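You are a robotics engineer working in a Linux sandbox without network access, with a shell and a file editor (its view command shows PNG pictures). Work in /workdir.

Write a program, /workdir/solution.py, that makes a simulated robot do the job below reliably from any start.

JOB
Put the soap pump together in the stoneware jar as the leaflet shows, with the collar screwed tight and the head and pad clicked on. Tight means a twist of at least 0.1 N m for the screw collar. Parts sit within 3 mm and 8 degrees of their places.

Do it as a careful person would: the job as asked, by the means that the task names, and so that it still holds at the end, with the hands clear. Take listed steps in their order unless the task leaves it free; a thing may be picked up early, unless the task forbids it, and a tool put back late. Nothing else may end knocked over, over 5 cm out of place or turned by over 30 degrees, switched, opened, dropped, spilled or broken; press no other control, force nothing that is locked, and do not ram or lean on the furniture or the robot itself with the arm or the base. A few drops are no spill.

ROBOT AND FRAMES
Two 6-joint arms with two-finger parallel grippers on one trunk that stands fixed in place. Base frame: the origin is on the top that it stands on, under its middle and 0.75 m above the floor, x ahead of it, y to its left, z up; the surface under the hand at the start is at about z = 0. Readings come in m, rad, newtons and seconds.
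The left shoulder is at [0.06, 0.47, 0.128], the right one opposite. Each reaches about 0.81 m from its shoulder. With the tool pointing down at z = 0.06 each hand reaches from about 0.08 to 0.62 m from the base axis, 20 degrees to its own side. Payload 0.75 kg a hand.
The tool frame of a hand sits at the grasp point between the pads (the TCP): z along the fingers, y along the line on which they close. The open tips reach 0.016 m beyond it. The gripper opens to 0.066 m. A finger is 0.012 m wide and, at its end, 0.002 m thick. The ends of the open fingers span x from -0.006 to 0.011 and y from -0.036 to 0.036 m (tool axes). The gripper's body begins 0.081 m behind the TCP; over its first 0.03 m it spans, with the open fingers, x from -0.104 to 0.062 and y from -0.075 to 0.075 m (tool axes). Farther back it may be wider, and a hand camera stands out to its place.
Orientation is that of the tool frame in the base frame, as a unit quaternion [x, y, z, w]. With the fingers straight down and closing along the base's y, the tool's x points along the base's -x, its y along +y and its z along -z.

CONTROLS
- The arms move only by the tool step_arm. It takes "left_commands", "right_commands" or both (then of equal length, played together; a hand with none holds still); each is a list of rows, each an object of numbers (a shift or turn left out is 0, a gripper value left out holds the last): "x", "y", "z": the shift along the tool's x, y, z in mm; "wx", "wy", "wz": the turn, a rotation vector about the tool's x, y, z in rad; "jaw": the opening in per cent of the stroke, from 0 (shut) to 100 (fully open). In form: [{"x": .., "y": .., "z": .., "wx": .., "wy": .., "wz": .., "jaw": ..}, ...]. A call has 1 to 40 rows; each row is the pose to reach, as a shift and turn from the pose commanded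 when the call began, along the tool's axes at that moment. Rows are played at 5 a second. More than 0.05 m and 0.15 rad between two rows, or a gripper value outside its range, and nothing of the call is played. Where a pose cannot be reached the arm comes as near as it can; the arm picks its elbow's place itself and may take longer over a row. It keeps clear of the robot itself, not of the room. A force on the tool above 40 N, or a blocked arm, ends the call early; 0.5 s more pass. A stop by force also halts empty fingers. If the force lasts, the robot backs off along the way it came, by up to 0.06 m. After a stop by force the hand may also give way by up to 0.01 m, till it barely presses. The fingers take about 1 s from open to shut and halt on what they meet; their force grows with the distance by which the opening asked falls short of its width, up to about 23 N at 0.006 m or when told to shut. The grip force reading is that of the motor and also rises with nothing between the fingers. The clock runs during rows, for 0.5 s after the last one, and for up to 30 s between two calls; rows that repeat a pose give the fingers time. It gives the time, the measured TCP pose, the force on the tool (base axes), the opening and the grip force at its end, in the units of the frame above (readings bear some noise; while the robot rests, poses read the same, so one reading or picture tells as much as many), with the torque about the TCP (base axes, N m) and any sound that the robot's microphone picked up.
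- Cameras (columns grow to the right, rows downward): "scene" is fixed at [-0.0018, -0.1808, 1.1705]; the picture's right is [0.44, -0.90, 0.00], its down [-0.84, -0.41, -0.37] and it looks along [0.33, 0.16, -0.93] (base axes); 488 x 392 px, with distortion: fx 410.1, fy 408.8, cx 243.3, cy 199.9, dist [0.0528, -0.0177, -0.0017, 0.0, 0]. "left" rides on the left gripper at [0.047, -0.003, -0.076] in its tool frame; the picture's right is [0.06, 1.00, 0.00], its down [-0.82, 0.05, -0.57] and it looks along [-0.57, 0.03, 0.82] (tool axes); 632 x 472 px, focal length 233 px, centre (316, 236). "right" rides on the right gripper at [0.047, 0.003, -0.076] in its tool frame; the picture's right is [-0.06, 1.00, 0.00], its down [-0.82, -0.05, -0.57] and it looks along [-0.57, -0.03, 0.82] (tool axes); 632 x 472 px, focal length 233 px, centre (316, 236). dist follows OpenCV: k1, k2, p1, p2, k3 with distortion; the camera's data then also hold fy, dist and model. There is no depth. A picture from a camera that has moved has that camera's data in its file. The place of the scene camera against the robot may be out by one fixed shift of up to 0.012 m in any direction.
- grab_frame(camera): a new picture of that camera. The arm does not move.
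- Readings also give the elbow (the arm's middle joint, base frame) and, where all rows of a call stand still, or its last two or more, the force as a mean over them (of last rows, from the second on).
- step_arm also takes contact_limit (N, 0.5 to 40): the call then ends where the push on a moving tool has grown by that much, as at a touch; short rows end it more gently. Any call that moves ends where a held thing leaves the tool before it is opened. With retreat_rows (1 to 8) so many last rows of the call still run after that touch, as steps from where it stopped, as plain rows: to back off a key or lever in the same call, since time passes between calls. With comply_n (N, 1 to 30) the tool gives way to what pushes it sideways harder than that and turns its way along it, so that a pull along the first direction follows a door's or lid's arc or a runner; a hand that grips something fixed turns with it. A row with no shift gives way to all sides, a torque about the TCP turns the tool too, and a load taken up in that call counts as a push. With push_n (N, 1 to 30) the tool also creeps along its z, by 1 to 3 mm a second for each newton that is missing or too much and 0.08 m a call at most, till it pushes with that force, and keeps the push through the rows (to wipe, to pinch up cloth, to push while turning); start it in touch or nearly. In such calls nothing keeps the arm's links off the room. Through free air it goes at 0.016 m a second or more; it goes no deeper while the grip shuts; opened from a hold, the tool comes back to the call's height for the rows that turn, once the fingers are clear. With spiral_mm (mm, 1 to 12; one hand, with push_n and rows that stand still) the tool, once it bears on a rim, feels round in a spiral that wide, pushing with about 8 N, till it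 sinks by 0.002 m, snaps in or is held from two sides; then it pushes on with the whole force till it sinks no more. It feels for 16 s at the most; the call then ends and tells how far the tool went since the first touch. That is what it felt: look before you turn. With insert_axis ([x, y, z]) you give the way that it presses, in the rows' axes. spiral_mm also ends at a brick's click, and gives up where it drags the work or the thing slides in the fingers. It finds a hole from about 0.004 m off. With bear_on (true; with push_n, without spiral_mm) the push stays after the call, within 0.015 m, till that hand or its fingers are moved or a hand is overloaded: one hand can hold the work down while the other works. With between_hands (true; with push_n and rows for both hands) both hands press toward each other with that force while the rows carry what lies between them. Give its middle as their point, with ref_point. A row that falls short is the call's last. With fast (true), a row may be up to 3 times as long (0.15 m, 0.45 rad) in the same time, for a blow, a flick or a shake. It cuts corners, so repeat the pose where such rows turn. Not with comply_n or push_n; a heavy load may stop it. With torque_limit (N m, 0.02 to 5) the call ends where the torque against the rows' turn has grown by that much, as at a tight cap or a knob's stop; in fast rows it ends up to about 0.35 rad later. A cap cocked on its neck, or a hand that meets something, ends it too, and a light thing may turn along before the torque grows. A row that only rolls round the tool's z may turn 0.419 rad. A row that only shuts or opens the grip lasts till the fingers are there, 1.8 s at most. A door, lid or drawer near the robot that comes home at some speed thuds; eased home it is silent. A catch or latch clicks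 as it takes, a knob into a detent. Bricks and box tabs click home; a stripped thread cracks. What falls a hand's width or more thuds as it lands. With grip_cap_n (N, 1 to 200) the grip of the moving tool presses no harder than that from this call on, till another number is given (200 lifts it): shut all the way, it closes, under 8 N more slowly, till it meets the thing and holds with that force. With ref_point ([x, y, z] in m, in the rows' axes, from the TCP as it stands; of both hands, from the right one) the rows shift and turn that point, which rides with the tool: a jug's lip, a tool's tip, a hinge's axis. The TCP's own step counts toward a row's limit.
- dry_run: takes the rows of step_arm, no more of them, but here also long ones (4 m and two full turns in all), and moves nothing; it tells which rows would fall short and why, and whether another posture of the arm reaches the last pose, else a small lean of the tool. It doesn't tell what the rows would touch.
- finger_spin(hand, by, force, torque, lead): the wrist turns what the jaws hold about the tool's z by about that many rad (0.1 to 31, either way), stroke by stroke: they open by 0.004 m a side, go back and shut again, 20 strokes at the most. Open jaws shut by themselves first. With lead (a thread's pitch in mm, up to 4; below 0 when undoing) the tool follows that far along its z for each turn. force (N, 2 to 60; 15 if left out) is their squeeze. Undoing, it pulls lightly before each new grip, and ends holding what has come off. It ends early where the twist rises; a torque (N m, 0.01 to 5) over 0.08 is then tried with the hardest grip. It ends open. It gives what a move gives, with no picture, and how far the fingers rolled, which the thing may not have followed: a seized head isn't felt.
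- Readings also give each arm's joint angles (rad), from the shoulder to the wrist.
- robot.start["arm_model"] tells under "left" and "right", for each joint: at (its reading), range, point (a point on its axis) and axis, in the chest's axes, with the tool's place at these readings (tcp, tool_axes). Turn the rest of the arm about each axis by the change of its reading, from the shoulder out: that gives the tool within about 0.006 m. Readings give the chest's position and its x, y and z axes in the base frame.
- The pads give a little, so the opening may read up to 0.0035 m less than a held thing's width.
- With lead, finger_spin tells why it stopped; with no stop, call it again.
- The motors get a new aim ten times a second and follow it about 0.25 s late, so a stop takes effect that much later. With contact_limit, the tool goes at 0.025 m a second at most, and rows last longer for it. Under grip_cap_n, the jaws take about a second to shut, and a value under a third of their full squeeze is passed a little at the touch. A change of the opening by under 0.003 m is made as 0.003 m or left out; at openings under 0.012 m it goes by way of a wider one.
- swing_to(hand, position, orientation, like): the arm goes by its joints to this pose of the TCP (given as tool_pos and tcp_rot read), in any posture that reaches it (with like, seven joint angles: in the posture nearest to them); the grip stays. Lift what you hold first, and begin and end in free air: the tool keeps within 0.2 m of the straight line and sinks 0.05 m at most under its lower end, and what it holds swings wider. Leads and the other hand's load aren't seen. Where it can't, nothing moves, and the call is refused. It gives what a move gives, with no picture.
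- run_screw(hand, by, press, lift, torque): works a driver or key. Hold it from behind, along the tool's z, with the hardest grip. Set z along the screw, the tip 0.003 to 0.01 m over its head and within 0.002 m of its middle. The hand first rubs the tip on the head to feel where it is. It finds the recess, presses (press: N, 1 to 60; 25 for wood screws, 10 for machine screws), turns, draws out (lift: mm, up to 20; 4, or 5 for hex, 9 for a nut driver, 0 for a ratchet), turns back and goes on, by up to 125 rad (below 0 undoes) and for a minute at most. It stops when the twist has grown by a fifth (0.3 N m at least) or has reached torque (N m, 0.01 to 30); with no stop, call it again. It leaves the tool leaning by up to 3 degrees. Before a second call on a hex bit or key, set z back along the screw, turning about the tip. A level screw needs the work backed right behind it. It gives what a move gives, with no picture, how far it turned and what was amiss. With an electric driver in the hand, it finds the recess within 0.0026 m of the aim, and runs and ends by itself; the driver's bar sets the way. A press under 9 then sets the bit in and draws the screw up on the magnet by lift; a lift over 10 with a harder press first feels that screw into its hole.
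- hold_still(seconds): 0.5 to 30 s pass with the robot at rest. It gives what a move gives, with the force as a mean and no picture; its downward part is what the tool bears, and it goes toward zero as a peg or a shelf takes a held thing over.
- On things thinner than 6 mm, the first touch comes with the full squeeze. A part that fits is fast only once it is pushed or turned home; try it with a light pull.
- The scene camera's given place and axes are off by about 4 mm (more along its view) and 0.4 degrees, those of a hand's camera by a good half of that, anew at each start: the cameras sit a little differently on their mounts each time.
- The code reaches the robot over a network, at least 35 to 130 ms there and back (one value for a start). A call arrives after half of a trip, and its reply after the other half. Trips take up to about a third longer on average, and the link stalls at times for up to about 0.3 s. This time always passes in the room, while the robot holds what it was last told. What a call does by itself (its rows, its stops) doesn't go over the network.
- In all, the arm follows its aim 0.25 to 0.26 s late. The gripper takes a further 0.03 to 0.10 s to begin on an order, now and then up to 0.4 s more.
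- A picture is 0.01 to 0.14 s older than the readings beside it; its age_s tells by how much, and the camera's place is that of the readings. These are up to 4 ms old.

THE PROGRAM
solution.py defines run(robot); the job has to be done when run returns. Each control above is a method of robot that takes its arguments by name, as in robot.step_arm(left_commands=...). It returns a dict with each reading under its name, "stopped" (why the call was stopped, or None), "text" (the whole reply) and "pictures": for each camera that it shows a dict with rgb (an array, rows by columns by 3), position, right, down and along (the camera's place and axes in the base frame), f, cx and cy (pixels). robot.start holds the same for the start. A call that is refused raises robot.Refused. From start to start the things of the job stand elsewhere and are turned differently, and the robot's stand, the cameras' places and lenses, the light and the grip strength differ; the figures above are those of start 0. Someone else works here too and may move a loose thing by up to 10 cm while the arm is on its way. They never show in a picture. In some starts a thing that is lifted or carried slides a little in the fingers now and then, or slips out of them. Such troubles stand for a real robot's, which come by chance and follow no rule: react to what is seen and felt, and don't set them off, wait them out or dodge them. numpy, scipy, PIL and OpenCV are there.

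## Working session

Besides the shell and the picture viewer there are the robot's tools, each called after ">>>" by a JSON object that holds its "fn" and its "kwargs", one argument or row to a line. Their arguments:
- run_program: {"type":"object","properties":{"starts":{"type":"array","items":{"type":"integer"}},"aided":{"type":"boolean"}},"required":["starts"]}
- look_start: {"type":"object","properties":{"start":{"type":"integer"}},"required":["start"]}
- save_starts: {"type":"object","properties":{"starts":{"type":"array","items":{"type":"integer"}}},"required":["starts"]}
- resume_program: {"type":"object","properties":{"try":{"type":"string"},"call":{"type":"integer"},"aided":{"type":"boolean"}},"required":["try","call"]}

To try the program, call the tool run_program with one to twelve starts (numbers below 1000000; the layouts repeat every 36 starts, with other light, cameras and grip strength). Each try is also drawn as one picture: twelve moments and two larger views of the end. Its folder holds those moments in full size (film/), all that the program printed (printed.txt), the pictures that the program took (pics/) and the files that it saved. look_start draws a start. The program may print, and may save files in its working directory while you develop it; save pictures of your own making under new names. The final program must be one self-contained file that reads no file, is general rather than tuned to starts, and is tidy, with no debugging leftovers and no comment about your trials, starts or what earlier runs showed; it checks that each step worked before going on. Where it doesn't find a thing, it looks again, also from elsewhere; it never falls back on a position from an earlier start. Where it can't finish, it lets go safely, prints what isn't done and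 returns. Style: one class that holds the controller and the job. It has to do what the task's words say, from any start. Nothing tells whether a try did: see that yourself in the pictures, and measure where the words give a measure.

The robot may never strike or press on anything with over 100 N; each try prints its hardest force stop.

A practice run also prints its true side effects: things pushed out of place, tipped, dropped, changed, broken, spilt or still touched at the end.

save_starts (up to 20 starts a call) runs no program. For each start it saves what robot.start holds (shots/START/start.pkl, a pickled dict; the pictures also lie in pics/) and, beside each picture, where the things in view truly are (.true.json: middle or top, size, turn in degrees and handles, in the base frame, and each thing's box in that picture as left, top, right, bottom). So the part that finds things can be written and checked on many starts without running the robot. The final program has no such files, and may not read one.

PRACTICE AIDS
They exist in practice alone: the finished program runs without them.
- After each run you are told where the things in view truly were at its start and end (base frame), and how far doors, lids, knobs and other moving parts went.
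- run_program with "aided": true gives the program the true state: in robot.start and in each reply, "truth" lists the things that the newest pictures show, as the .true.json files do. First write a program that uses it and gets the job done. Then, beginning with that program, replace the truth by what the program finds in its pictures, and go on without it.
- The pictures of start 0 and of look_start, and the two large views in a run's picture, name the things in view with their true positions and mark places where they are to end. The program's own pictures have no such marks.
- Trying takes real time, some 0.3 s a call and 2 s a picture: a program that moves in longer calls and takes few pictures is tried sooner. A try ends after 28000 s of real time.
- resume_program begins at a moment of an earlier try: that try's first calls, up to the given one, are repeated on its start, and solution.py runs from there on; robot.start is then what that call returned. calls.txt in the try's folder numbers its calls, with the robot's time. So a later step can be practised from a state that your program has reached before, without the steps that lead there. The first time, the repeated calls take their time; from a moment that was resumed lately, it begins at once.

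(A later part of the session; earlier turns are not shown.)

```bash
cd /workdir; cat src/job.py
```

```text
from find import *
class Job(Find):
#--
    # ------------------------------------------------------------ planning grasps

    def over_jar(self, height, yaw=0):
        return pose(self.jar.T[:3, 3] + UP * height) @ turned(yaw)

    def base_of(self, part):
        return self.parts.get(part.base, self.jar)

    def mouth_of(self, part):
        """The middle of the top of what the part goes into or onto."""
        return apply(self.base_of(part).T, UP * self.base_of(part).height)

    def built(self, without=None):
        return [self.jar] + [part for part in self.parts.values() if part.on_jar and part is not without]

    def reach_costs(self, tools):
        """How awkward each series of tool poses (along the first axis) is for the arm; infinite if out of reach."""
        q = self.joints_for(tools)
        comfort = np.where(np.ptp(q, axis=0).max(-1) < 1, self.comfort(q).min(0), -1)
        cost = 4 * np.maximum(.15 - comfort, 0) + .2 * np.abs(q[0, ..., 3]) + .03 * np.abs(q[0] - self.q).sum(-1)
        return np.where(comfort > 0, cost + 40 * self.overhang(tools[-1]), np.inf)

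    def placing_costs(self, part, hold, yaws):
        """For each yaw, how awkward it is to set the part on the jar in a given hold."""
        ends = [[pose(self.mouth_of(part) + UP * height) @ turned(yaw) @ hold for yaw in yaws] for height in (.014, -part.lead)]
        return self.reach_costs(np.array(ends))

    def building_costs(self, part):
        """For each style of hold, how awkward it is to build the part in with it."""
        if part.name == 'ball':
            return np.zeros(len(part.leans))
        tools = pose(self.mouth_of(part) - UP * max(part.lead - 6 * MM, .7 * part.lead)) @ part.holds[0]
        clear = (self.clearance(tools, part.width + .01, self.built(part)) > 0) & (np.abs(part.leans) < 1.6)
        by_lean = {lean: self.placing_costs(part, hold, angles(15)).min() for lean, hold in dict(zip(part.leans[clear], part.holds[0, clear])).items()}
        return np.array([by_lean[lean] + 1.5 * lean ** 2 if fits else np.inf for lean, fits in zip(part.leans, clear)])

    def grasp_costs(self, part, T):
        """For each hold, how awkward it is to take or leave the part at pose T with it."""
        tools = T @ part.holds
        slant = np.pi - tilt(tools)
        costs, usable = np.full(slant.shape, np.inf), (slant < 1.05) & ~part.fouls
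        tools, slant = tools[usable], slant[usable]
        cost = self.reach_costs(np.array([tools @ HOVER, raised(tools, .05), tools])) + slant ** 2
        things = self.known(part) + [variant(part, T)] * (not part.aside)
        reached = np.isfinite(cost)
        room = np.min([self.clearance(way, self.opening_for(part), things)
                       for way in (tools[reached], tools[reached] @ pose(-UP * .015), raised(tools[reached], .02))], 0)
        cost[reached] += np.where(room > -MM, np.maximum(2.5 * MM - room, 0) / (2 * MM), np.inf)
        costs[usable] = cost
        return costs + .3 * part.shallow

    @staticmethod
    def opening_for(part):
        return part.width + (9 if part.aside else 12) * MM

    def like_poses(self, part, T):
        """The poses that are the same as T for the part: the spring and the sleeve have no top."""
        flip = pose(UP * part.height) @ turned(np.pi, 0)
        return [T, T @ flip] if part.name in ('spring', 'sleeve') else [T]

    def plan_grasp(self, part):
        """The hold in which to take the part; also where to set it down again, if that hold won't do for building."""
        building = self.building_costs(part)
        part.T, taking = min(((T, self.grasp_costs(part, T)) for T in self.like_poses(part, part.T)),
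                             key=lambda option: ((option[1] + building).min(), tilt(option[0])))
        if np.isfinite((taking + building).min()):
            return part.holds.reshape(-1, 4, 4)[(taking + building).argmin()], None
        for spot in self.free_spots(part):
            plans = [self.plan_regrasp(part, taking, building, self.laid(part, turn, spot)) for turn in self.ways_to_rest(part)]
            cost, hold, rest = min(plans, key=lambda plan: plan[0])
            if np.isfinite(cost):
                return hold, rest
        raise RuntimeError('the %s cannot be grasped where it lies' % part.name)

    def plan_regrasp(self, part, taking, building, T):
        """Cost, first hold and the tool pose for letting go, if the part is set down at pose T to be grasped anew."""
        leaving = self.grasp_costs(part, T)
        both = taking + (leaving if part.keyed else leaving.min(0))
        spin, style = np.unravel_index(both.argmin(), both.shape)
        rest = T @ part.holds[spin if part.keyed else leaving[:, style].argmin(), style]
        return both.min() + (leaving + building).min(), part.holds[spin, style], rest

    def ways_to_rest(self, part):
        """Turns in which the part may be set down: upright unless it is slender, on its side unless it is flat."""
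        upright = [turned(spin) for spin in angles(90 if part.keyed else 360)] * (part.name not in ('tube', 'barrel', 'head'))
        lying = [turned(spin) @ turned(side, 0) for spin in angles(60) for side in (np.pi / 2, -np.pi / 2)[:1 + part.keyed]]
        return upright + lying * (part.name not in ('ball', 'seal', 'pad'))

    def free_spots(self, part):
        """Places on the board with room for setting the part down, the handiest first."""
        spots = apply(self.board.T, np.mgrid[-.1:.101:.01, -.16:.161:.01, .01:.011].reshape(3, -1).T)
        room = gap_to(self.known(part)[1:] + [Record(shape=BOARD[1:], T=self.board.T)], spots)
        value = (np.minimum(room, .045) + .3 * np.minimum(gap_to([self.jar], spots + UP * .03), .08)
                 - .1 * np.abs(np.linalg.norm(spots - self.pivots[1], axis=1) - .38))
        return [spots.reshape(21, 33, 3)[index] for index in peaks(value.reshape(21, 33), 3, 4)]

    # ------------------------------------------------------------ taking and leaving

    def fetch(self, part):
        """Pick the part up in a hold in which it can be built in."""
        for _ in range(7):
            if part.T is None:
                self.locate(part)
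            hold, rest = self.plan_grasp(part)
            planned = part.T @ hold
            self.jaw = self.opening_for(part) / FULL_OPENING * 100
            self.travel(planned @ HOVER)
            if not self.confirm(part, self.look()):
                part.since = self.looks - 1
                self.locate(part)
            elif (np.abs(offset(part.T @ hold, planned)) < np.repeat([3 * MM, .15], 3)).all():
                self.grasp(part, hold)
                if rest is None:
                    return
                self.travel(raised(rest, .03))
                self.move(raised(rest, MM), 1.5 * MM, 1, 3)
                self.let_go()
        raise RuntimeError('the %s could not be picked up' % part.name)

    def grasp(self, part, hold):
        tool = part.T @ hold
        self.follow(self.line_to(tool @ pose(-UP * .015)))
        self.move(tool, 1.1 * MM, 1, 4)
        self.set_jaw(0)
        part.since, self.held = self.looks, part
        part.grip = inv(self.tool) @ part.T
        part.grip[1] = inv(hold)[1]
        u, _, v = np.linalg.svd(part.grip[:3, :3])
        part.grip[:3, :3] = u @ v
        if part.name == 'ball':
            part.grip = pose(apply(part.grip, part.middle)) @ TOOL_DOWN @ pose(-part.middle)
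        if not self.holds(part):
            raise RuntimeError('the fingers missed the %s' % part.name)
        self.move(raised(self.tool, .05))

    def let_go(self):
        """Open the fingers and draw them back."""
        part, tool = self.held, self.tool
        part.T, part.since, self.held = tool @ part.grip, self.looks, None
        self.set_jaw(self.opening_for(part))
        self.withdraw(tool)

    def withdraw(self, tool):
        """Draw the fingers back along their length until they are well clear, as far as that is in reach."""
        ways = np.array([tool @ pose(-UP * back) for back in np.arange(.01, .081, .01)])
        path = self.joints_for(ways, self.q)
        reached = np.cumprod(self.comfort(path) > -.07).sum()
        beside = np.cumprod(self.clearance(ways, FULL_OPENING / 8) < .01).sum()
        if reached:
            self.follow(path[:min(reached, max(beside + 1, 2))])

    def fit_held(self, view):
        """Measure how the part sits in the fingers; it may have slid."""
        part, pinch = self.held, view.tool @ pose(TIP - UP * 4 * MM)
        turn = (part.name != 'ball') + 1e-4
        T, others = view.tool @ part.grip, self.built()
        firm = spread_about(pinch, [MM, .5 * MM, .6 * MM, .01 * turn, .04 * turn, .03 * turn], T)
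        loose = spread_about(pinch, [3 * MM, .7 * MM, 3 * MM, .02 * turn, .2 * turn, .1 * turn], T)
        guess = fit(variant(part, T), [view], firm, others, (4, 2), 2)
        slid = best_of(fit(variant(part, nudged(T, step)), [view], loose, others, spacing=2)
                       for step in self.random.multivariate_normal(np.zeros(6), loose, 12))
        part.grip = inv(view.tool) @ (slid if slid.score > guess.score + .08 else guess).T

    # ------------------------------------------------------------ setting parts on the jar

    def put_on(self, part):
        """Carry the held part to the jar, measure it and its base side by side, lead it in and let go."""
        yaws = (self.front or 0) + angles(10, -180, 180)
        costs = self.placing_costs(part, inv(part.grip), yaws) + self.random.random(len(yaws)) * .3
        if part.keyed:
            costs += np.minimum(np.abs(yaws - self.front) * 8, 1.5)
        if np.isinf(costs.min()):
            raise RuntimeError('the %s cannot be built in as it is held' % part.name)
        turn = turned(yaws[costs.argmin()])
        self.travel(self.beside_mouth(part, turn))
        view = self.look()
        self.check_jar(view)
        self.fit_held(view)
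        base = self.base_of(part)
        if base is not self.jar:
            fit(base, [view], [.4 * MM] * 3 + [.02, .02, .02], self.built(base) + [variant(part, view.tool @ part.grip)], (5, 3, 2), 2)
        self.lead_in(part, turn)
        part.on_jar = True
        self.let_go()

    def beside_mouth(self, part, turn):
        """Tool pose that holds the part a little above and beside its base, where it hides the least of that."""
        mouth = self.mouth_of(part)
        rim = mouth + np.array([apply(turned(angle), np.array([8 * MM if part.base == 'piston' else .016, 0, 0])) for angle in angles(30)])
        places = np.array([pose(mouth + (far * np.cos(angle), far * np.sin(angle), .012)) @ turn
                           for far in (.015, .025, .035) for angle in angles(30)])
        tools, costs = places @ inv(part.grip), []
        for T, tool in zip(places, tools):
            eye, hand = apply(tool, MOUNT[:3, 3]), Record(shape=finger_shape(self.opening, 2), T=tool)
            hidden = np.isfinite(hits([variant(part, T), hand], eye, unit(rim - eye)))
            costs.append(hidden.mean() + 10 * np.linalg.norm(T[:3, 3] - mouth))
        return tools[np.argmin(costs + 5 * (self.comfort(self.joints_for(tools)) < 0) + 5 * (self.clearance(tools, self.opening) < .005))]

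    def lead_in(self, part, turn):
        """Lower the held part step by step; where it stands on a rim, lift it a little and try just beside."""
        mouth, hold = self.mouth_of(part), inv(part.grip)
        drift = (self.base_of(part).T[:3, 3] - mouth) * (1, 1, 0)

        def tool_at(depth, jams=0):
            beside = .55 * MM * np.sqrt(jams) * np.array([np.cos(2.4 * jams), np.sin(2.4 * jams), 0])
            return pose(mouth - UP * depth + drift * np.clip(depth / .04, 0, 1) + beside) @ turn @ hold

        depths = part.lead - np.arange(7) * MM
        room = self.clearance(np.array([tool_at(depth) for depth in depths]), self.opening_for(part), self.built())
        lead = depths[np.argmax(np.r_[room[:-1] > .5 * MM, True])]
        self.move(tool_at(-9 * MM))
        self.move(tool_at(-2.5 * MM), part.aim)
        goal, jams = -MM, 0
        while jams < 8:
            goal = min(goal + 5 * MM, lead) if goal < lead else goal + 3 * MM
            self.follow(self.line_to(tool_at(goal, jams), 3 * MM), free=False)
            depth = (mouth - (self.tool @ part.grip)[:3, 3])[2]
            jammed = goal - depth > 5.5 * MM
            if depth > lead - 1.5 * MM or jammed and part.force and depth > .55 * lead:
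                return
            if jammed:
                goal, jams = depth - 2 * MM, jams + 1
                self.move(tool_at(goal, jams), .6 * MM, tries=2)
        self.move(tool_at(-.012))
        raise RuntimeError('the %s would not go in' % part.name)

    def check_jar(self, view):
        """Make sure that the jar stands where it is thought to; find it anew if it does not."""

    # ------------------------------------------------------------ pressing, screwing and turning

    def upright_tool(self, part, point, opening, turn=0):
        """The handiest upright tool pose with its TCP at a point, clear of tab or spout, that can also turn so far."""
        yaws = heading(part.T) + (np.r_[-.4, 0, .4, np.pi - .4, np.pi, np.pi + .4] if part.keyed else angles(15))
        tools = np.array([[pose(point + UP * height) @ turned(yaw + more) @ TOOL_DOWN for yaw in yaws] for height, more in ((.02, 0), (0, 0))])
        costs = self.reach_costs(tools)
        costs[np.abs(np.nan_to_num(self.joints_for(tools[1]))[:, 5] + turn) > self.limits[5, 1] - .1] = np.inf
        if np.isinf(costs.min()):
            raise RuntimeError('the %s is out of reach' % part.name)
        return tools[1, costs.argmin()]

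    def press(self, part):
        """Press the part home with the finger tips, harder and harder until it clicks or sits."""
        opening, height = part.press
        tool = self.upright_tool(part, apply(part.T, UP * height), opening) @ pose(-TIP)
        seat = max(self.over_jar(part.seat + height)[2, 3], self.mouth_of(part)[2] if part.base == 'barrel' else 0)
        self.jaw = opening / FULL_OPENING * 100
        self.travel(raised(tool, part.height - height + .01))
        self.move(raised(tool, 2.5 * MM), MM)
        for force in np.arange(3, (part.force or 9) + 1, 6 if part.force > 20 else 3):
            sunk = (self.tool - tool)[2, 3]
            q = self.joints_for(raised(tool, sunk), self.q)
            aim = q - self.lag[1] - self.chain(q).jacobian[2] * force / JOINT_STIFFNESS
            going = self.send(list(np.linspace(self.aim, aim, 7)[1:]) + [aim] * 2)
            part.clicked = 'click' in self.reading['text']
            if part.clicked or not going or part.name not in ('head', 'pad') and force > 8 and apply(self.tool, TIP)[2] < seat + MM:
                break
        part.T = raised(part.T, min((self.tool - tool)[2, 3], 0))
        self.withdraw(raised(tool, (self.tool - tool)[2, 3]))

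    def take_on_axis(self, part, tool):
        """Close the fingers on a part on the jar, with the wrist's roll axis along the part's."""
        self.move(tool, .7 * MM)
        self.set_jaw(0)
        if not self.holds(part):
            raise RuntimeError('the fingers missed the %s' % part.name)

    def roll(self, angle, pitch=0, **options):
        """Turn the wrist's last joint slowly, sinking by the pitch for each turn; gives how far it went."""
        start, shares = self.q, np.linspace(0, 1, int(abs(angle) / .06) + 2)[1:, None]
        step = self.joints_for(raised(self.tool, -abs(angle) * pitch / 2 / np.pi), start) - start + (0, 0, 0, 0, 0, angle)
        rest = start - self.lag.mean(0) * (1, 1, 1, 1, 1, 0) - self.lag[int(angle > 0)] * (0, 0, 0, 0, 0, 1)
        self.send([rest, *(rest + step * shares), rest + step], **options)
        return self.q[5] - start[5]

    def screw(self, part):
        """Turn the collar down in strokes until the twist rises, then once more to see that it holds."""
        opening = self.opening_for(part) + 4 * MM
        self.jaw = opening / FULL_OPENING * 100
        for stroke in range(5):
            q = self.joints_for(self.upright_tool(part, np.r_[self.jar.T[:2, 3], part.T[2, 3] + .014 + TIP[2]], opening))
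            q[5] = 2.3
            if stroke:
                self.follow([q])
            else:
                self.travel(raised(self.chain(q).tool, .055))
            self.take_on_axis(part, self.chain(q).tool)
            angle = self.roll(-4.6, THREAD_PITCH, torque_limit=.16)
            stopped, twist = self.reading['stopped'], self.reading['left_ft_torque'][2]
            part.T = raised(part.T, angle * THREAD_PITCH / 2 / np.pi)
            self.send([self.q - self.lag.mean(0)])
            self.set_jaw(opening)
            if stopped and part.T[2, 3] < self.over_jar(part.seat + 2.5 * MM)[2, 3]:
                part.clicked = True
                break
        self.withdraw(self.tool)

    def turn_to_front(self, part):
        """Take the sleeve or the head from above and turn it to the jar's front."""
        angle, opening = wrapped(self.front - heading(part.T)), self.opening_for(part)
        tool = self.upright_tool(part, apply(part.T, UP * (min(part.height, .028) - .009 + TIP[2])), opening, angle)
        self.jaw = opening / FULL_OPENING * 100
        self.travel(raised(tool, max(self.mouth_of(part)[2], apply(part.T, UP * part.height)[2]) + .01 - apply(tool, TIP)[2]))
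        self.take_on_axis(part, tool)
        part.T = part.T @ turned(self.roll(angle, torque_limit=.15))
        self.set_jaw(opening)
        self.withdraw(self.tool)

    def find_front(self):
        """The direction in which the label on the jar faces."""
        side = np.array([-1., 0])
        view = self.look_at(self.jar.T[:3, 3] + np.r_[side * .052, .045], .1, (.8, .95), side)
        self.front = np.pi
        return view

    def inspect(self, part):
        """Look at the part on the jar and note its pose; tells whether it is there."""
        seat = self.over_jar(part.seat, heading(part.T) if part.T is not None else 0)
        sunk = part.base == 'barrel' and part.name != 'piston'
        view = self.look_at(self.mouth_of(part) if sunk else apply(seat, UP * part.height), .04, (0.,) if sunk else (.6, -.6))
        self.check_jar(view)
        lean = min(.7 * MM / part.height, .05)
        starts = [seat] + ([part.T] if part.T is not None else [])
        guess = best_of(self.match(part, T, [view], (.4 * MM, .4 * MM, 2.5 * MM), (lean, lean, .1), (6, 3, 2), False) for T in starts)
        part.T = guess.T
        return True

    # ------------------------------------------------------------ the job

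    def begin(self):
        """Find the board and the jar, calibrate the arm by them, and find the parts."""
        scene = self.find_board(make_view(self.robot.start['pictures']['scene']))
        self.board, self.jar = Record(name='board', shape=BOARD, T=scene.board.T), Record(name='jar', shape=JAR, T=scene.jar.T, height=.118)
        first = make_view(self.robot.start['pictures']['left'])
        self.given_mount, first.opening = inv(self.chain(self.q, False).tool) @ first.T, self.opening
        self.mount = self.find_mount(first)
        self.swing(self.best_overview(0)[1])
        self.white = self.board_colour(self.look())
        for _ in range(6):
            self.survey()
        for part in sorted(self.parts.values(), key=lambda part: part.colour in ('black', 'steel')):
            self.locate(part)

    def finish(self, part):
        """Do what the part needs after it is set on the jar; tells whether it needed nothing more."""
        high = part.T[2, 3] - self.over_jar(part.seat)[2, 3] > 2.5 * MM
        if part.keyed and abs(wrapped(self.front - heading(part.T))) > np.radians(3.5):
            self.turn_to_front(part)
        elif part.name == 'collar' and not part.worked:
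            self.screw(part)
            part.worked = True
        elif part.press is not None and (part.force and not part.worked or high):
            self.press(part)
            part.worked = True
        else:
            return True
        return False

    def assemble(self, part):
        part.worked = False
        if part.keyed and self.front is None:
            self.find_front()
        self.fetch(part)
        self.put_on(part)
        for _ in range(5):
            self.inspect(part)
            if self.finish(part):
                break
```

```bash
cd /workdir; cat src/find.py src/dev.py src/devlib.py
```

```text
from arm import *
class Find(Arm):
#--
    # ------------------------------------------------------------ finding things

    def find_board(self, view):
        """Rough place of the board and the jar: a light rectangle of the board's size with the jar's edges on it."""
        cell = 4 * MM
        x, y = np.meshgrid(np.arange(0, .8, cell), np.arange(-.4, .7, cell), indexing='ij')
        ground = np.stack([x, y, np.zeros_like(x)], -1)
        light = sample(view.image, project(view, ground))[..., 1:].mean(-1)
        light = np.clip(light - np.percentile(light, 30), 0, 60)
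        x, y = np.meshgrid(*[np.arange(-65, 66) * cell] * 2, indexing='ij')
        yaws, contrast = angles(3, -90, 90), []
        for cos, sin in zip(np.cos(yaws), np.sin(yaws)):
            out = np.maximum(np.abs(x * cos + y * sin) - BOARD_HALF[0], np.abs(y * cos - x * sin) - BOARD_HALF[1])
            inner, outer = (out < 0) & (out > -.02), (out > 0) & (out < .02)
            contrast.append(cv2.filter2D(light, -1, inner / inner.sum() - outer / outer.sum()))
        contrast, found = np.array(contrast), []
        for index in peaks(contrast.max(0), 2, 20):
            T = pose(ground[index], UP * yaws[contrast[(..., *index)].argmax()])
            board = best_of(fit(Record(shape=BOARD[:2], T=T @ turned(flip)), [view], flat(.01, .05), reaches=(4, 2))
                            for flip in (0, np.pi))
            jar = self.find_jar([view], raised(board.T, BOARD_TOP), .03)
            found.append(Record(board=board, jar=jar, score=board.score + jar.score))
        return best_of(found)

    def find_jar(self, views, near, stride):
        """The best fit of the jar within a hand's width of a pose."""
        steps = np.arange(-.12, .121, stride)
        return best_of(fit(Record(shape=JAR, T=pose((x, y, 0)) @ near), views, flat(stride, 1e-5), spacing=5)
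                       for x in steps for y in steps)

    def height_over_floor(self, points):
        """Signed distance of points from the table or the board's plate."""
        return np.minimum(points[..., 2], np.maximum(self.beside_board(points), points[..., 2] - BOARD_TOP))

    def board_colour(self, view):
        points = apply(self.board.T, np.array([(x, y, BOARD_TOP) for x in np.linspace(-.9, .9, 12) * BOARD_HALF[0]
                                               for y in np.linspace(-.9, .9, 16) * BOARD_HALF[1]]))
        pixels = project(view, points)
        return np.median(sample(view.image, pixels[None])[0, self.in_sight(view, pixels[None])[0]], 0)

    def in_sight(self, view, pixels):
        """Which of a grid of pixels lie in the picture and show neither the hand nor the jar."""
        if view.covered is None:
            grid = np.stack(np.meshgrid(*(np.arange(0, size, 4.) for size in view.rgb.shape[1::-1])), -1)
            depth = hits([*view.hand, self.jar], view.T[:3, 3], rays_through(view, grid.reshape(-1, 2)))
            view.covered = cv2.dilate(np.isfinite(depth).reshape(grid.shape[:2]).astype(np.float32), np.ones((3, 3)))
        return in_frame(view, pixels) & (sample(view.covered, pixels / 4) < .5)

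    def likeness(self, view, pixels, colour):
        """How well a grid of pixels matches a colour, from 0 to 1; steel also has to glitter."""
        red, blue, spread, darkest, lightest = COLOURS[colour]
        tone = np.log(sample(view.image, pixels) / self.white)
        match = np.exp(-.5 * (((tone[..., ::2] - tone[..., 1:2] - (red, blue)) / spread) ** 2).sum(-1))
        if colour == 'steel':
            glitter = sample(view.glitter, pixels) / self.white.mean()
            return match * glitter ** 2 / (glitter ** 2 + .04 ** 2)
        return match * np.interp(tone.mean(-1), (darkest - .08, darkest, lightest, lightest + .08), (0, 1, 1, 0))

    def colour_contrast(self, part, views, others):
        """How much more of the part's colour the views show within its outline than around it."""
        inner, outer = [[0]], [[0]]
        for view in views:
            corners, eye = project(view, apply(part.T, part.outline)), view.T[:3, 3]
            low, high = corners.min(0), corners.max(0)
            pixels = np.stack(np.meshgrid(*np.linspace(1.2 * low - .2 * high, 1.2 * high - .2 * low, 20).T), -1).reshape(-1, 2)
            rays, match = rays_through(view, pixels), self.likeness(view, pixels[None], part.colour)[0]
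            own, other = hits([part], eye, rays), hits([*others, *view.hand], eye, rays)
            clear = in_frame(view, pixels) & np.isinf(own) & np.isinf(hits(view.hand, eye, rays))
            inner.append(match[in_frame(view, pixels) & (own < other)])
            outer.append(match[clear])
        return np.concatenate(inner).mean() - np.concatenate(outer).mean()

    @staticmethod
    def spread(part, T, shift, turn):
        """Spread of a part at pose T that may shift and may turn about its middle, in the ways that show."""
        turns = np.array([1, 1, part.keyed]) * turn * (part.name != 'ball')
        return spread_about(T @ pose(part.middle), np.r_[np.ones(3) * shift, turns] + 1e-6, T)

    def match(self, part, T, views, shift, turn, reaches=(8, 4, 2), resting=True):
        """A copy of the part fitted from pose T on, scored by its edges and its colour."""
        others, floor = self.neighbours(part, T), self.height_over_floor if resting else None
        guess = fit(variant(part, T), views, self.spread(part, T, shift, turn), others, reaches, floor=floor)
        guess.edges, guess.contrast = guess.score, self.colour_contrast(guess, views, others)
        guess.score += guess.contrast / 2 - .015 * tilt(guess.T)
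        return guess

    def neighbours(self, part, T):
        """The things that may hide a part at pose T."""
        return [thing for thing in self.known(part) if thing is self.board or thing is self.jar
                or np.linalg.norm((thing.T - T)[:2, 3]) < .06]

    def refine(self, part, T, views, tries, resting=True):
        """The best of several fits from around pose T."""
        steps = self.random.multivariate_normal(np.zeros(6), self.spread(part, T, 2.4 * MM, .16), tries - 1)
        return best_of(self.match(part, start, views, 3 * MM, .2, resting=resting) for start in [T, *(nudged(T, step) for step in steps)])

    def spots(self, part, views):
        """Places on the table where the views agree on the part's colour, the likeliest first."""
        cell = 3 * MM
        x, y = np.meshgrid(*(np.arange(-half, half, cell) + middle for half, middle in zip(BOARD_HALF + .25, self.board.T[:2, 3])))
        ground = np.stack([x, y, np.zeros_like(x)], -1)
        size, maps = part.outline[:, :2].std() / cell, []
        for height in np.arange(.01, part.height + .008, .01):
            total, count = 0 * x, 0
            for view in views:
                pixels = project(view, ground + UP * height)
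                seen = self.in_sight(view, pixels) * np.exp(-np.linalg.norm(ground - view.T[:3, 3], axis=-1) / .25)
                blurred = cv2.GaussianBlur(self.likeness(view, pixels, part.colour), (0, 0), 1)
                total, count = total + seen * np.sqrt(blurred), count + seen
            level = (total / (count + .15)) ** 2
            maps.append(cv2.GaussianBlur(level, (0, 0), size * .7) - cv2.GaussianBlur(level, (0, 0), size * 2.5))
        score = np.max(maps, 0)
        taken = gap_to([thing for thing in self.known(part) if thing is not self.board], ground + UP * .012) < 2 * MM
        score = np.where(taken, 0, score) * np.interp(self.beside_board(ground), (.07, .2), (1, .5))
        return [ground[index] for index in peaks(score, 7, 4) if score[index] > max(.2 * score.max(), .01)]

    def ways_to_lie(self, part):
        """Turns in which the part can rest: upright, on its head or on its side."""
        if part.name == 'ball':
            return [np.eye(4)]
        standing = [turned(spin) @ turned(flip, 0) for spin in angles(45 if part.keyed else 360) for flip in (0, np.pi)]
        return standing + [turned(spin) @ turned(side, 0) for spin in angles(30) for side in (np.pi / 2, -np.pi / 2)[:1 + part.keyed]]

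    def laid(self, part, turn, spot):
        """Pose of the part, turned so, with its middle over a spot and resting on what is there."""
        T = pose((*spot[:2], .1)) @ turn @ pose(-part.middle)
        points = apply(T, part.outline)
        return raised(T, -(points[:, 2] - BOARD_TOP * (self.beside_board(points) < 0)).min())

    def centred(self, part, T, views):
        """The part near pose T, shifted over the table to where it covers most of its colour."""
        shifts = np.mgrid[-21:22:3, -21:22:3, :1].reshape(3, -1).T * MM
        points = apply(T, part.outline[::len(part.outline) // 50 + 1]) + shifts[:, None]
        total, count = 0, 0
        for view in views:
            pixels = project(view, points)
            seen = self.in_sight(view, pixels)
            total, count = total + (seen * self.likeness(view, pixels, part.colour)).sum(1), count + seen.sum(1)
        cover = total / (count + 10)
        return Record(T=self.laid(part, pose(-T[:3, 3]) @ T, apply(T, part.middle) + shifts[cover.argmax()]), score=cover.max())

    def seek_at(self, part, spot, views):
        """The likeliest pose of the part near a spot."""
        guesses = [self.centred(part, self.laid(part, turn, spot), views) for turn in self.ways_to_lie(part)]
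        guesses = guesses[:1] + sorted(guesses[1:], key=lambda guess: -guess.score)[:9 if part.keyed else 4]
        guesses = sorted((self.match(part, guess.T, views, 4 * MM, .2) for guess in guesses), key=lambda guess: -guess.score)
        return best_of(self.refine(part, guess.T, views, 6) for guess in guesses[:3])

    def nearest_views(self, part, point, count):
        """The views since the part last moved that show a point, the nearest first."""
        views = [view for view in self.views if view.number > part.since and self.in_sight(view, project(view, point)[None, None]).all()]
        return sorted(views, key=lambda view: np.linalg.norm(view.T[:3, 3] - point))[:count]

    def search(self, part):
        """Poses at which the views may show the part, the likeliest first."""
        found = []
        for spot in self.spots(part, [view for view in self.views if view.number > part.since][-10:]):
            if views := self.nearest_views(part, spot + UP * (BOARD_TOP + part.height / 2), 4):
                guess = self.seek_at(part, spot, views)
                guess.score -= .1 / len(views) ** 2 + max(self.beside_board(spot) - .07, 0)
                found.append(guess)
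                if guess.edges > .65 and guess.contrast > .4 and guess.score > .85:
                    break
        return sorted(found, key=lambda guess: -guess.score)

    def locate(self, part, tries=12):
        """Find the part; while no view shows it clearly, look again from nearer and from elsewhere."""
        last, part.T, checked = part.T, None, []
        for attempt in range(tries):
            guesses = self.search(part)
            if guesses and guesses[0].edges > .45 and guesses[0].contrast > .28 and guesses[0].score > (.6 if part.name == 'ball' else .68):
                part.T = guesses[0].T
                return
            spots = [apply(guess.T, part.middle) for guess in guesses if guess.score > .5]
            spots = [spot for spot in spots if sum(np.linalg.norm(spot - other) < .02 for other in checked) < 1 + attempt // 4]
            if spots and attempt % 3 < 2:
                checked.append(spots[0])
                self.look_at(spots[0], .07, (.3, .55))
            else:
                self.survey(part.since, last)
        raise RuntimeError('the %s was not found' % part.name)

    def confirm(self, part, view):
        """Fix the part's pose by a close view; tells whether it is still there."""
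        resting = part.T[2, 3] < .09
        views = [view] + [other for other in self.nearest_views(part, apply(part.T, part.middle), 3) if other is not view]
        guess = self.match(part, self.refine(part, part.T, views, 4, resting).T, [view], MM, .03, (4, 2), resting)
        if resting and tilt(guess.T) < .1:
            upright = self.laid(part, turned(heading(guess.T)), apply(guess.T, part.middle))
            upright = self.match(part, upright, [view], (MM, MM, 0), (0, 0, .03), (4, 2), False)
            guess = upright if upright.edges > guess.edges - .04 else guess
        part.T = guess.T
        return guess.edges > .3 and guess.contrast > .18 and guess.edges + guess.contrast > .62

    # ------------------------------------------------------------ choosing where to look from

    def viewpoints(self, targets, distance, leans):
        """Tool poses, with their joint angles, that point at the targets and are within reach and clear."""
        turns = np.array([turned(yaw) @ TOOL_DOWN @ turned(lean, 1) @ pose(-UP * distance) for yaw in angles(15) for lean in leans])
        tools = np.concatenate([pose(target) @ turns for target in targets])
        q = self.joints_for(tools)
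        keep = self.comfort(q) > 0
        keep[keep] = (self.clearance(tools[keep], FULL_OPENING) > .01) & (self.overhang(tools[keep]) < .02)
        return tools[keep], q[keep]

    def shows(self, tools, points):
        """How well the camera sees each point from each tool pose: near, above the fingers and not behind the jar."""
        cameras = tools @ self.mount
        rays = points - cameras[:, None, :3, 3]
        across, down, ahead = np.moveaxis(rays @ cameras[:, :3, :3], -1, 0)
        free = (np.abs(across) < 1.2 * ahead) & (down > -.9 * ahead) & (down < -.2 * ahead)
        for share in (.12, .25, .4):
            free &= gap_to([self.jar], points - rays * share) > 2 * MM
        return free * np.minimum(.27 / np.linalg.norm(rays, axis=-1), 1) ** 2

    def best_overview(self, since, near=None):
        """The viewpoint that adds the most to what the views since a given one show of the table, or of a place on it."""
        ground = apply(self.board.T, np.mgrid[-.35:.36:.025, -.4:.41:.025, .015:.016].reshape(3, -1).T)
        need = np.interp(self.beside_board(ground), (.07, .1, .2), (1, .1, .03))
        if near is not None:
            need = need * .2 + np.exp(-.5 * np.linalg.norm((ground - near[:3, 3])[:, :2], axis=1) ** 2 / .08 ** 2)
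        for view in self.views:
            need = need * (1 - .7 * (view.number > since) * self.shows(view.tool[None], ground)[0])
        targets = apply(self.board.T, np.mgrid[-.12:.13:.12, -.18:.19:.12, :1].reshape(3, -1).T)
        tools, q = self.viewpoints(targets, .21, (0, .4))
        best = (self.shows(tools, ground) @ need * (1 - .02 * np.abs(q - self.q).sum(1))).argmax()
        return tools[best], q[best]

    def survey(self, since=0, near=None):
        self.jaw = 100.
        self.travel(*self.best_overview(since, near))
        return self.look()

    def look_at(self, target, distance, slants, side=None):
        """Look at a point along a line that is so far off the vertical, from a given side or else from a new one."""
        self.jaw = 100.
        for distance in distance + np.array([0, .03, .07, .12]):
            tools, q = self.viewpoints([target], distance, np.arctan2(MOUNT[0, 3], distance - MOUNT[2, 3]) - np.array(slants))
            if len(tools):
                eyes = apply(tools, MOUNT[:3, 3])
                cost = .1 * np.abs(q - self.q).sum(1) + 3 * (self.shows(tools, target[None])[:, 0] == 0) * (target[2] < .1)
                if side is not None:
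                    cost -= 5 * unit((eyes - target)[:, :2]) @ side
                for view in self.views[-6:]:
                    cost += np.exp(-np.linalg.norm(eyes - view.T[:3, 3], axis=1) / .04)
                self.travel(tools[cost.argmin()], q[cost.argmin()])
                return self.look()
        return self.survey(self.looks, pose(target))
"""Development harness: wraps the job class with logging, picture crops and checkpoints."""
import pickle,time,os,sys,traceback,json
from job import *
import job as J
from devlib import crop,sheet,NAMES
np.set_printoptions(precision=1,suppress=True,linewidth=200)
LOG=open('log.txt','w') if os.getcwd().count('/runs/') else sys.stdout
def P(*a): print(*a,file=LOG,flush=True)
class Rec:
    def __init__(s,robot,n=0): s.r=robot; s.start=robot.start; s.Refused=robot.Refused; s.n=n; s.truth={}; s.tt(robot.start); s.t=0; s.spent={}
    def tt(s,r):
        for t in r.get('truth') or []: s.truth[t['name']]=t
    def __getattr__(s,k):
        def f(**a):
            s.n+=1; t0=time.time(); r=getattr(s.r,k)(**a); s.spent[k]=s.spent.get(k,0)+time.time()-t0; s.tt(r); s.t=r.get('time',s.t)
            L=[l for l in r['text'].split('\n') if l and not l.startswith(('time','left_','right_','chest','left joints','right joints','stops so far'))]
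            if k!='grab_frame' and (L or r.get('stopped')): P('     [%d %s]'%(s.n,k),r.get('stopped'),[l[:110] for l in L])
            return r
        return f
def deg(a): return np.round(np.degrees(a)).astype(int)
class Dev(Job):
    ims=[]; verbose=False
    def __init__(s,robot): super().__init__(Rec(robot))
    def rel(s,T): return (T[:3,3]-s.jar.T[:3,3])*1e3
    def tru(s,p):
        t=s.robot.truth.get(NAMES[p.name]); j=s.robot.truth.get('stoneware jar')
        if not t: return ''
        return 'TRUE c%s foot %.0f tilt %s yaw %s'%((np.array(t['centre'][:2])-(j['centre'][:2] if j else 0))*1e3,t['foot_top_z'][0]*1e3-7,t['tilt'],t['yaw'])
    def pic(s,v,things,c,half,text): s.ims.append(crop(v,things,c,half,260,text,s.built()+[s.board]))
    def calibrate(s,v):
        super().calibrate(v)
        if v.support<.4 or v.surprise>25: P('     cal %.2f %.0f'%(v.support,v.surprise))
    def locate(s,p,*a,**k):
        n=s.looks; t=time.time(); super().locate(p,*a,**k); P('  located',p.name,s.rel(p.T),'tilt',deg(tilt(p.T)),'looks +%d %.0fs'%(s.looks-n,time.time()-t),s.tru(p))
    def search(s,p):
        g=super().search(p); P('     search',p.name,' '.join('%d+%d=%d'%(f.edges*100,f.contrast*100,f.score*100) for f in g[:4])); return g
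    def match(s,*a,**k):
        s.last=super().match(*a,**k); return s.last
    def confirm(s,p,v):
        T=p.T; ok=super().confirm(p,v); P('  confirm',p.name,ok,(apply(p.T,p.middle)-apply(T,p.middle))*1e3,'tilt',deg(tilt(p.T)),'%.2f+%.2f'%(s.last.edges,s.last.contrast))
        s.pic(v,[p],apply(p.T,p.middle),max(.03,p.height*.7),p.name+' hover'); return ok
    def plan_grasp(s,p):
        h,r=super().plan_grasp(p); P('  plan',p.name,'lean',deg(np.pi-tilt(h))*int(np.sign(h[2,0]+1e-9)),'slant',deg(np.pi-tilt(p.T@h)),'STAGE' if r is not None else ''); return h,r
    def grasp(s,p,h):
        try: super().grasp(p,h)
        finally: P('  grasp gap %.1f'%(s.opening*1e3),offset(p.grip,inv(h))[:3]*1e3 if p.grip is not None else '','call',s.robot.n)
    def fit_held(s,v):
        p=s.held; g=p.grip; super().fit_held(v); f=fit(variant(p,v.tool@p.grip),[v],[1e-6]*6,s.built(),(2,),2)
        P('  in hand',offset(p.grip,g)[:3]*1e3,deg(offset(p.grip,g)[3:]),'%.2f'%f.score); s.v=v
    def lead_in(s,p,*a):
        b=s.base_of(p); P('  mouth',(s.mouth_of(p)-s.jar.T[:3,3])*1e3,'%.2f'%getattr(b,'score',0),'call',s.robot.n)
        s.pic(s.v,[variant(p,s.v.tool@p.grip),b],s.mouth_of(p)+UP*.01,.045,p.name+' over'); s.trace=[]
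        try: return super().lead_in(p,*a)
        finally: P('  led',' '.join(s.trace)); s.trace=None
    trace=None
    def follow(s,path,free=True):
        super().follow(path,free)
        if s.trace is not None:
            d=((s.tool@s.held.grip)[:3,3]-s.mouth_of(s.held))*1e3; g=((s.chain(path[-1]).tool@s.held.grip)[:3,3]-s.mouth_of(s.held))*1e3
            s.trace.append('(%.1f %.1f)'%tuple(d[:2]) if free else '%.0f/%.0f'%(-d[2],-g[2]))
    def send(s,aims,**o):
        r=super().send(aims,**o)
        if s.verbose: P('     tip',(apply(s.tool,TIP)-s.jar.T[:3,3])*1e3,'F',np.array(s.reading['left_contact_force']),'tz %.2f q5 %.2f gap %.1f'%(s.reading['left_ft_torque'][2],s.q[5],s.opening*1e3))
        return r
    def loud(s,name,p):
        P('  '+name,p.name,'call',s.robot.n); s.verbose=True
        try: return getattr(super(),name)(p)
        finally: s.verbose=False
    def press(s,p): return s.loud('press',p)
    def screw(s,p): return s.loud('screw',p)
    def turn_to_front(s,p): return s.loud('turn_to_front',p)
    def inspect(s,p):
        r=super().inspect(p); v=s.views[-1]
        if p.T is not None:
            m=super().match(p,p.T,[v],0,0,(2,),False)
            P('  inspect',p.name,r,s.rel(p.T),'tilt',deg(tilt(p.T)),'yaw',deg(heading(p.T)) if p.keyed else '','%.2f+%.2f n%d'%(m.edges,m.contrast,m.seen),s.tru(p))
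        else: P('  inspect',p.name,r,s.tru(p))
        s.pic(v,[p] if p.T is not None else [],apply(s.over_jar(p.seat),UP*p.height) if p.name not in('tube','ball','spring') else s.mouth_of(p),.022 if p.name in('tube','ball','spring') else .035,p.name+' set'); return r
    def find_front(s):
        r=super().find_front(); P('  front',deg(s.front),'TRUE',s.robot.truth.get('stoneware jar',{}).get('yaw')); s.save('front'); return r
    def assemble(s,p):
        P(p.name,'call',s.robot.n,'t=%.0f'%s.robot.t,'real %.0f'%(time.time()-s.t0)); super().assemble(p); s.save(p.name)
    def begin(s):
        super().begin(); s.save('begin')
    def save(s,name):
        d={k:v for k,v in s.__dict__.items() if k not in('robot','views','v','last')}
        d['views']=[Record(**{k:x for k,x in vars(v).items() if k not in('image','glitter')}) for v in s.views]
        d['parts']={n:{k:x for k,x in vars(p).items() if k not in('holds','fouls','shape','outline')} for n,p in s.parts.items()}; d['held']=s.held and s.held.name
        pickle.dump((s.robot.n,d,s.robot.truth),open(f'ck_{name}.pkl','wb')); P('== ck',name,s.robot.n)
    def done(s):
        for i in range(0,len(s.ims),24): sheet(s.ims[i:i+24],'sheet%d.png'%(i//24),6)
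def restore(path,robot=None,cls=Dev):
    n,d,t=pickle.load(open(path,'rb')); s=object.__new__(cls); s.__dict__.update(d); s.t0=time.time()
    if robot: s.robot=Rec(robot,n); s.robot.truth.update(t)
    else: s.robot=Record(truth=t,n=n)
    s.parts={r[0]:make_part(*r) for r in STEPS}
    for n,p in s.parts.items():
        for k in('T','grip','since','on_jar','worked','clicked'):
            if k in d['parts'][n]: setattr(p,k,d['parts'][n][k])
    s.held=s.parts.get(d['held'])
    for v in s.views: v.image=cv2.GaussianBlur(np.sqrt(v.rgb.astype(np.float32)+4)*16,(0,0),.7); v.glitter=glitter_of(v.image)
    return s
def go(robot,ck=None,only=None):
    s=restore(ck,robot) if ck else Dev(robot); s.t0=time.time()
    try:
        if not ck: s.begin()
        for p in s.parts.values():
            if not p.on_jar and (only is None or p.name in only): s.assemble(p)
    except Exception: P(traceback.format_exc()[-900:]); s.save('fail')
    finally: P('end call',s.robot.n,'real %.0f cpu %.0f'%(time.time()-s.t0,time.process_time()),{k:round(v) for k,v in s.robot.spent.items()}); s.done()
import pickle,time,os,sys
from geom import *
np.set_printoptions(precision=1,suppress=True,linewidth=200)
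NAMES=dict(seal='neck seal',barrel='pump barrel',tube='dip tube',ball='valve ball',spring='pump spring',piston='piston',guide='guide ring',collar='screw collar',sleeve='lock sleeve',head='spout head',pad='thumb pad')
class Rec:
    """robot wrapper which counts and logs calls"""
    def __init__(s,robot,n=0): s.r=robot; s.start=robot.start; s.Refused=robot.Refused; s.n=n; s.log=[]; s.truth={}; s.tt(robot.start)
    def tt(s,r):
        for t in r.get('truth') or []: s.truth[t['name']]=t
    def __getattr__(s,k):
        def f(**a):
            s.n+=1; r=getattr(s.r,k)(**a); s.tt(r); s.log.append((s.n,k,a,{x:y for x,y in r.items() if x not in('pictures','truth')}))
            L=[l for l in r['text'].split('\n') if not l.startswith(('time','left_','right_','chest','left joints','right joints','stops so far'))]
            if k!='grab_frame' and (L or r.get('stopped')): print('   [%d %s]'%(s.n,k),r.get('stopped'),L)
            return r
        return f
def checkpoint(job,name):
    d={k:v for k,v in job.__dict__.items() if k not in('robot','views')}; d['views']=job.views[-3:]
    pickle.dump((job.robot.n,d,job.robot.truth),open(f'ck_{name}.pkl','wb')); print('== checkpoint',name,'call',job.robot.n)
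def restore(cls,robot,path):
    n,d,t=pickle.load(open(path,'rb')); j=object.__new__(cls); j.__dict__.update(d); j.robot=Rec(robot,n); j.robot.truth.update(t); j.ims=[]
    import parts
    for k,p in j.parts.items(): p.shape=parts.SHAPES[k]
    return j
def crop(v,things,c,half,size=450,text='',more=()):
    u=project(v,np.array(c)); h=half/np.linalg.norm(c-v.T[:3,3])*v.f; s=size/(2*h)
    M=np.array([[s,0,size/2-s*u[0]],[0,s,size/2-s*u[1]]]); im=cv2.warpAffine(v.rgb,M,(size,size),flags=cv2.INTER_CUBIC)
    im=np.clip((im/255.)**.65*255*1.1,0,255).astype(np.uint8)
    for t in things:
        for p in visible_edges(v,t,[o for o in [*things,*more] if o is not t]+v.hand).pixels: cv2.circle(im,tuple(np.round(M@[*p,1]).astype(int)),1,(255,0,255),-1)
    cv2.putText(im,text,(4,16),0,.55,(255,255,0),1); return im
def sheet(ims,path,cols=4):
    ims=list(ims)
    if not ims: return
    while len(ims)%cols: ims.append(ims[0]*0)
    cv2.imwrite(path,np.vstack([np.hstack(ims[i:i+cols]) for i in range(0,len(ims),cols)])[...,::-1])
```

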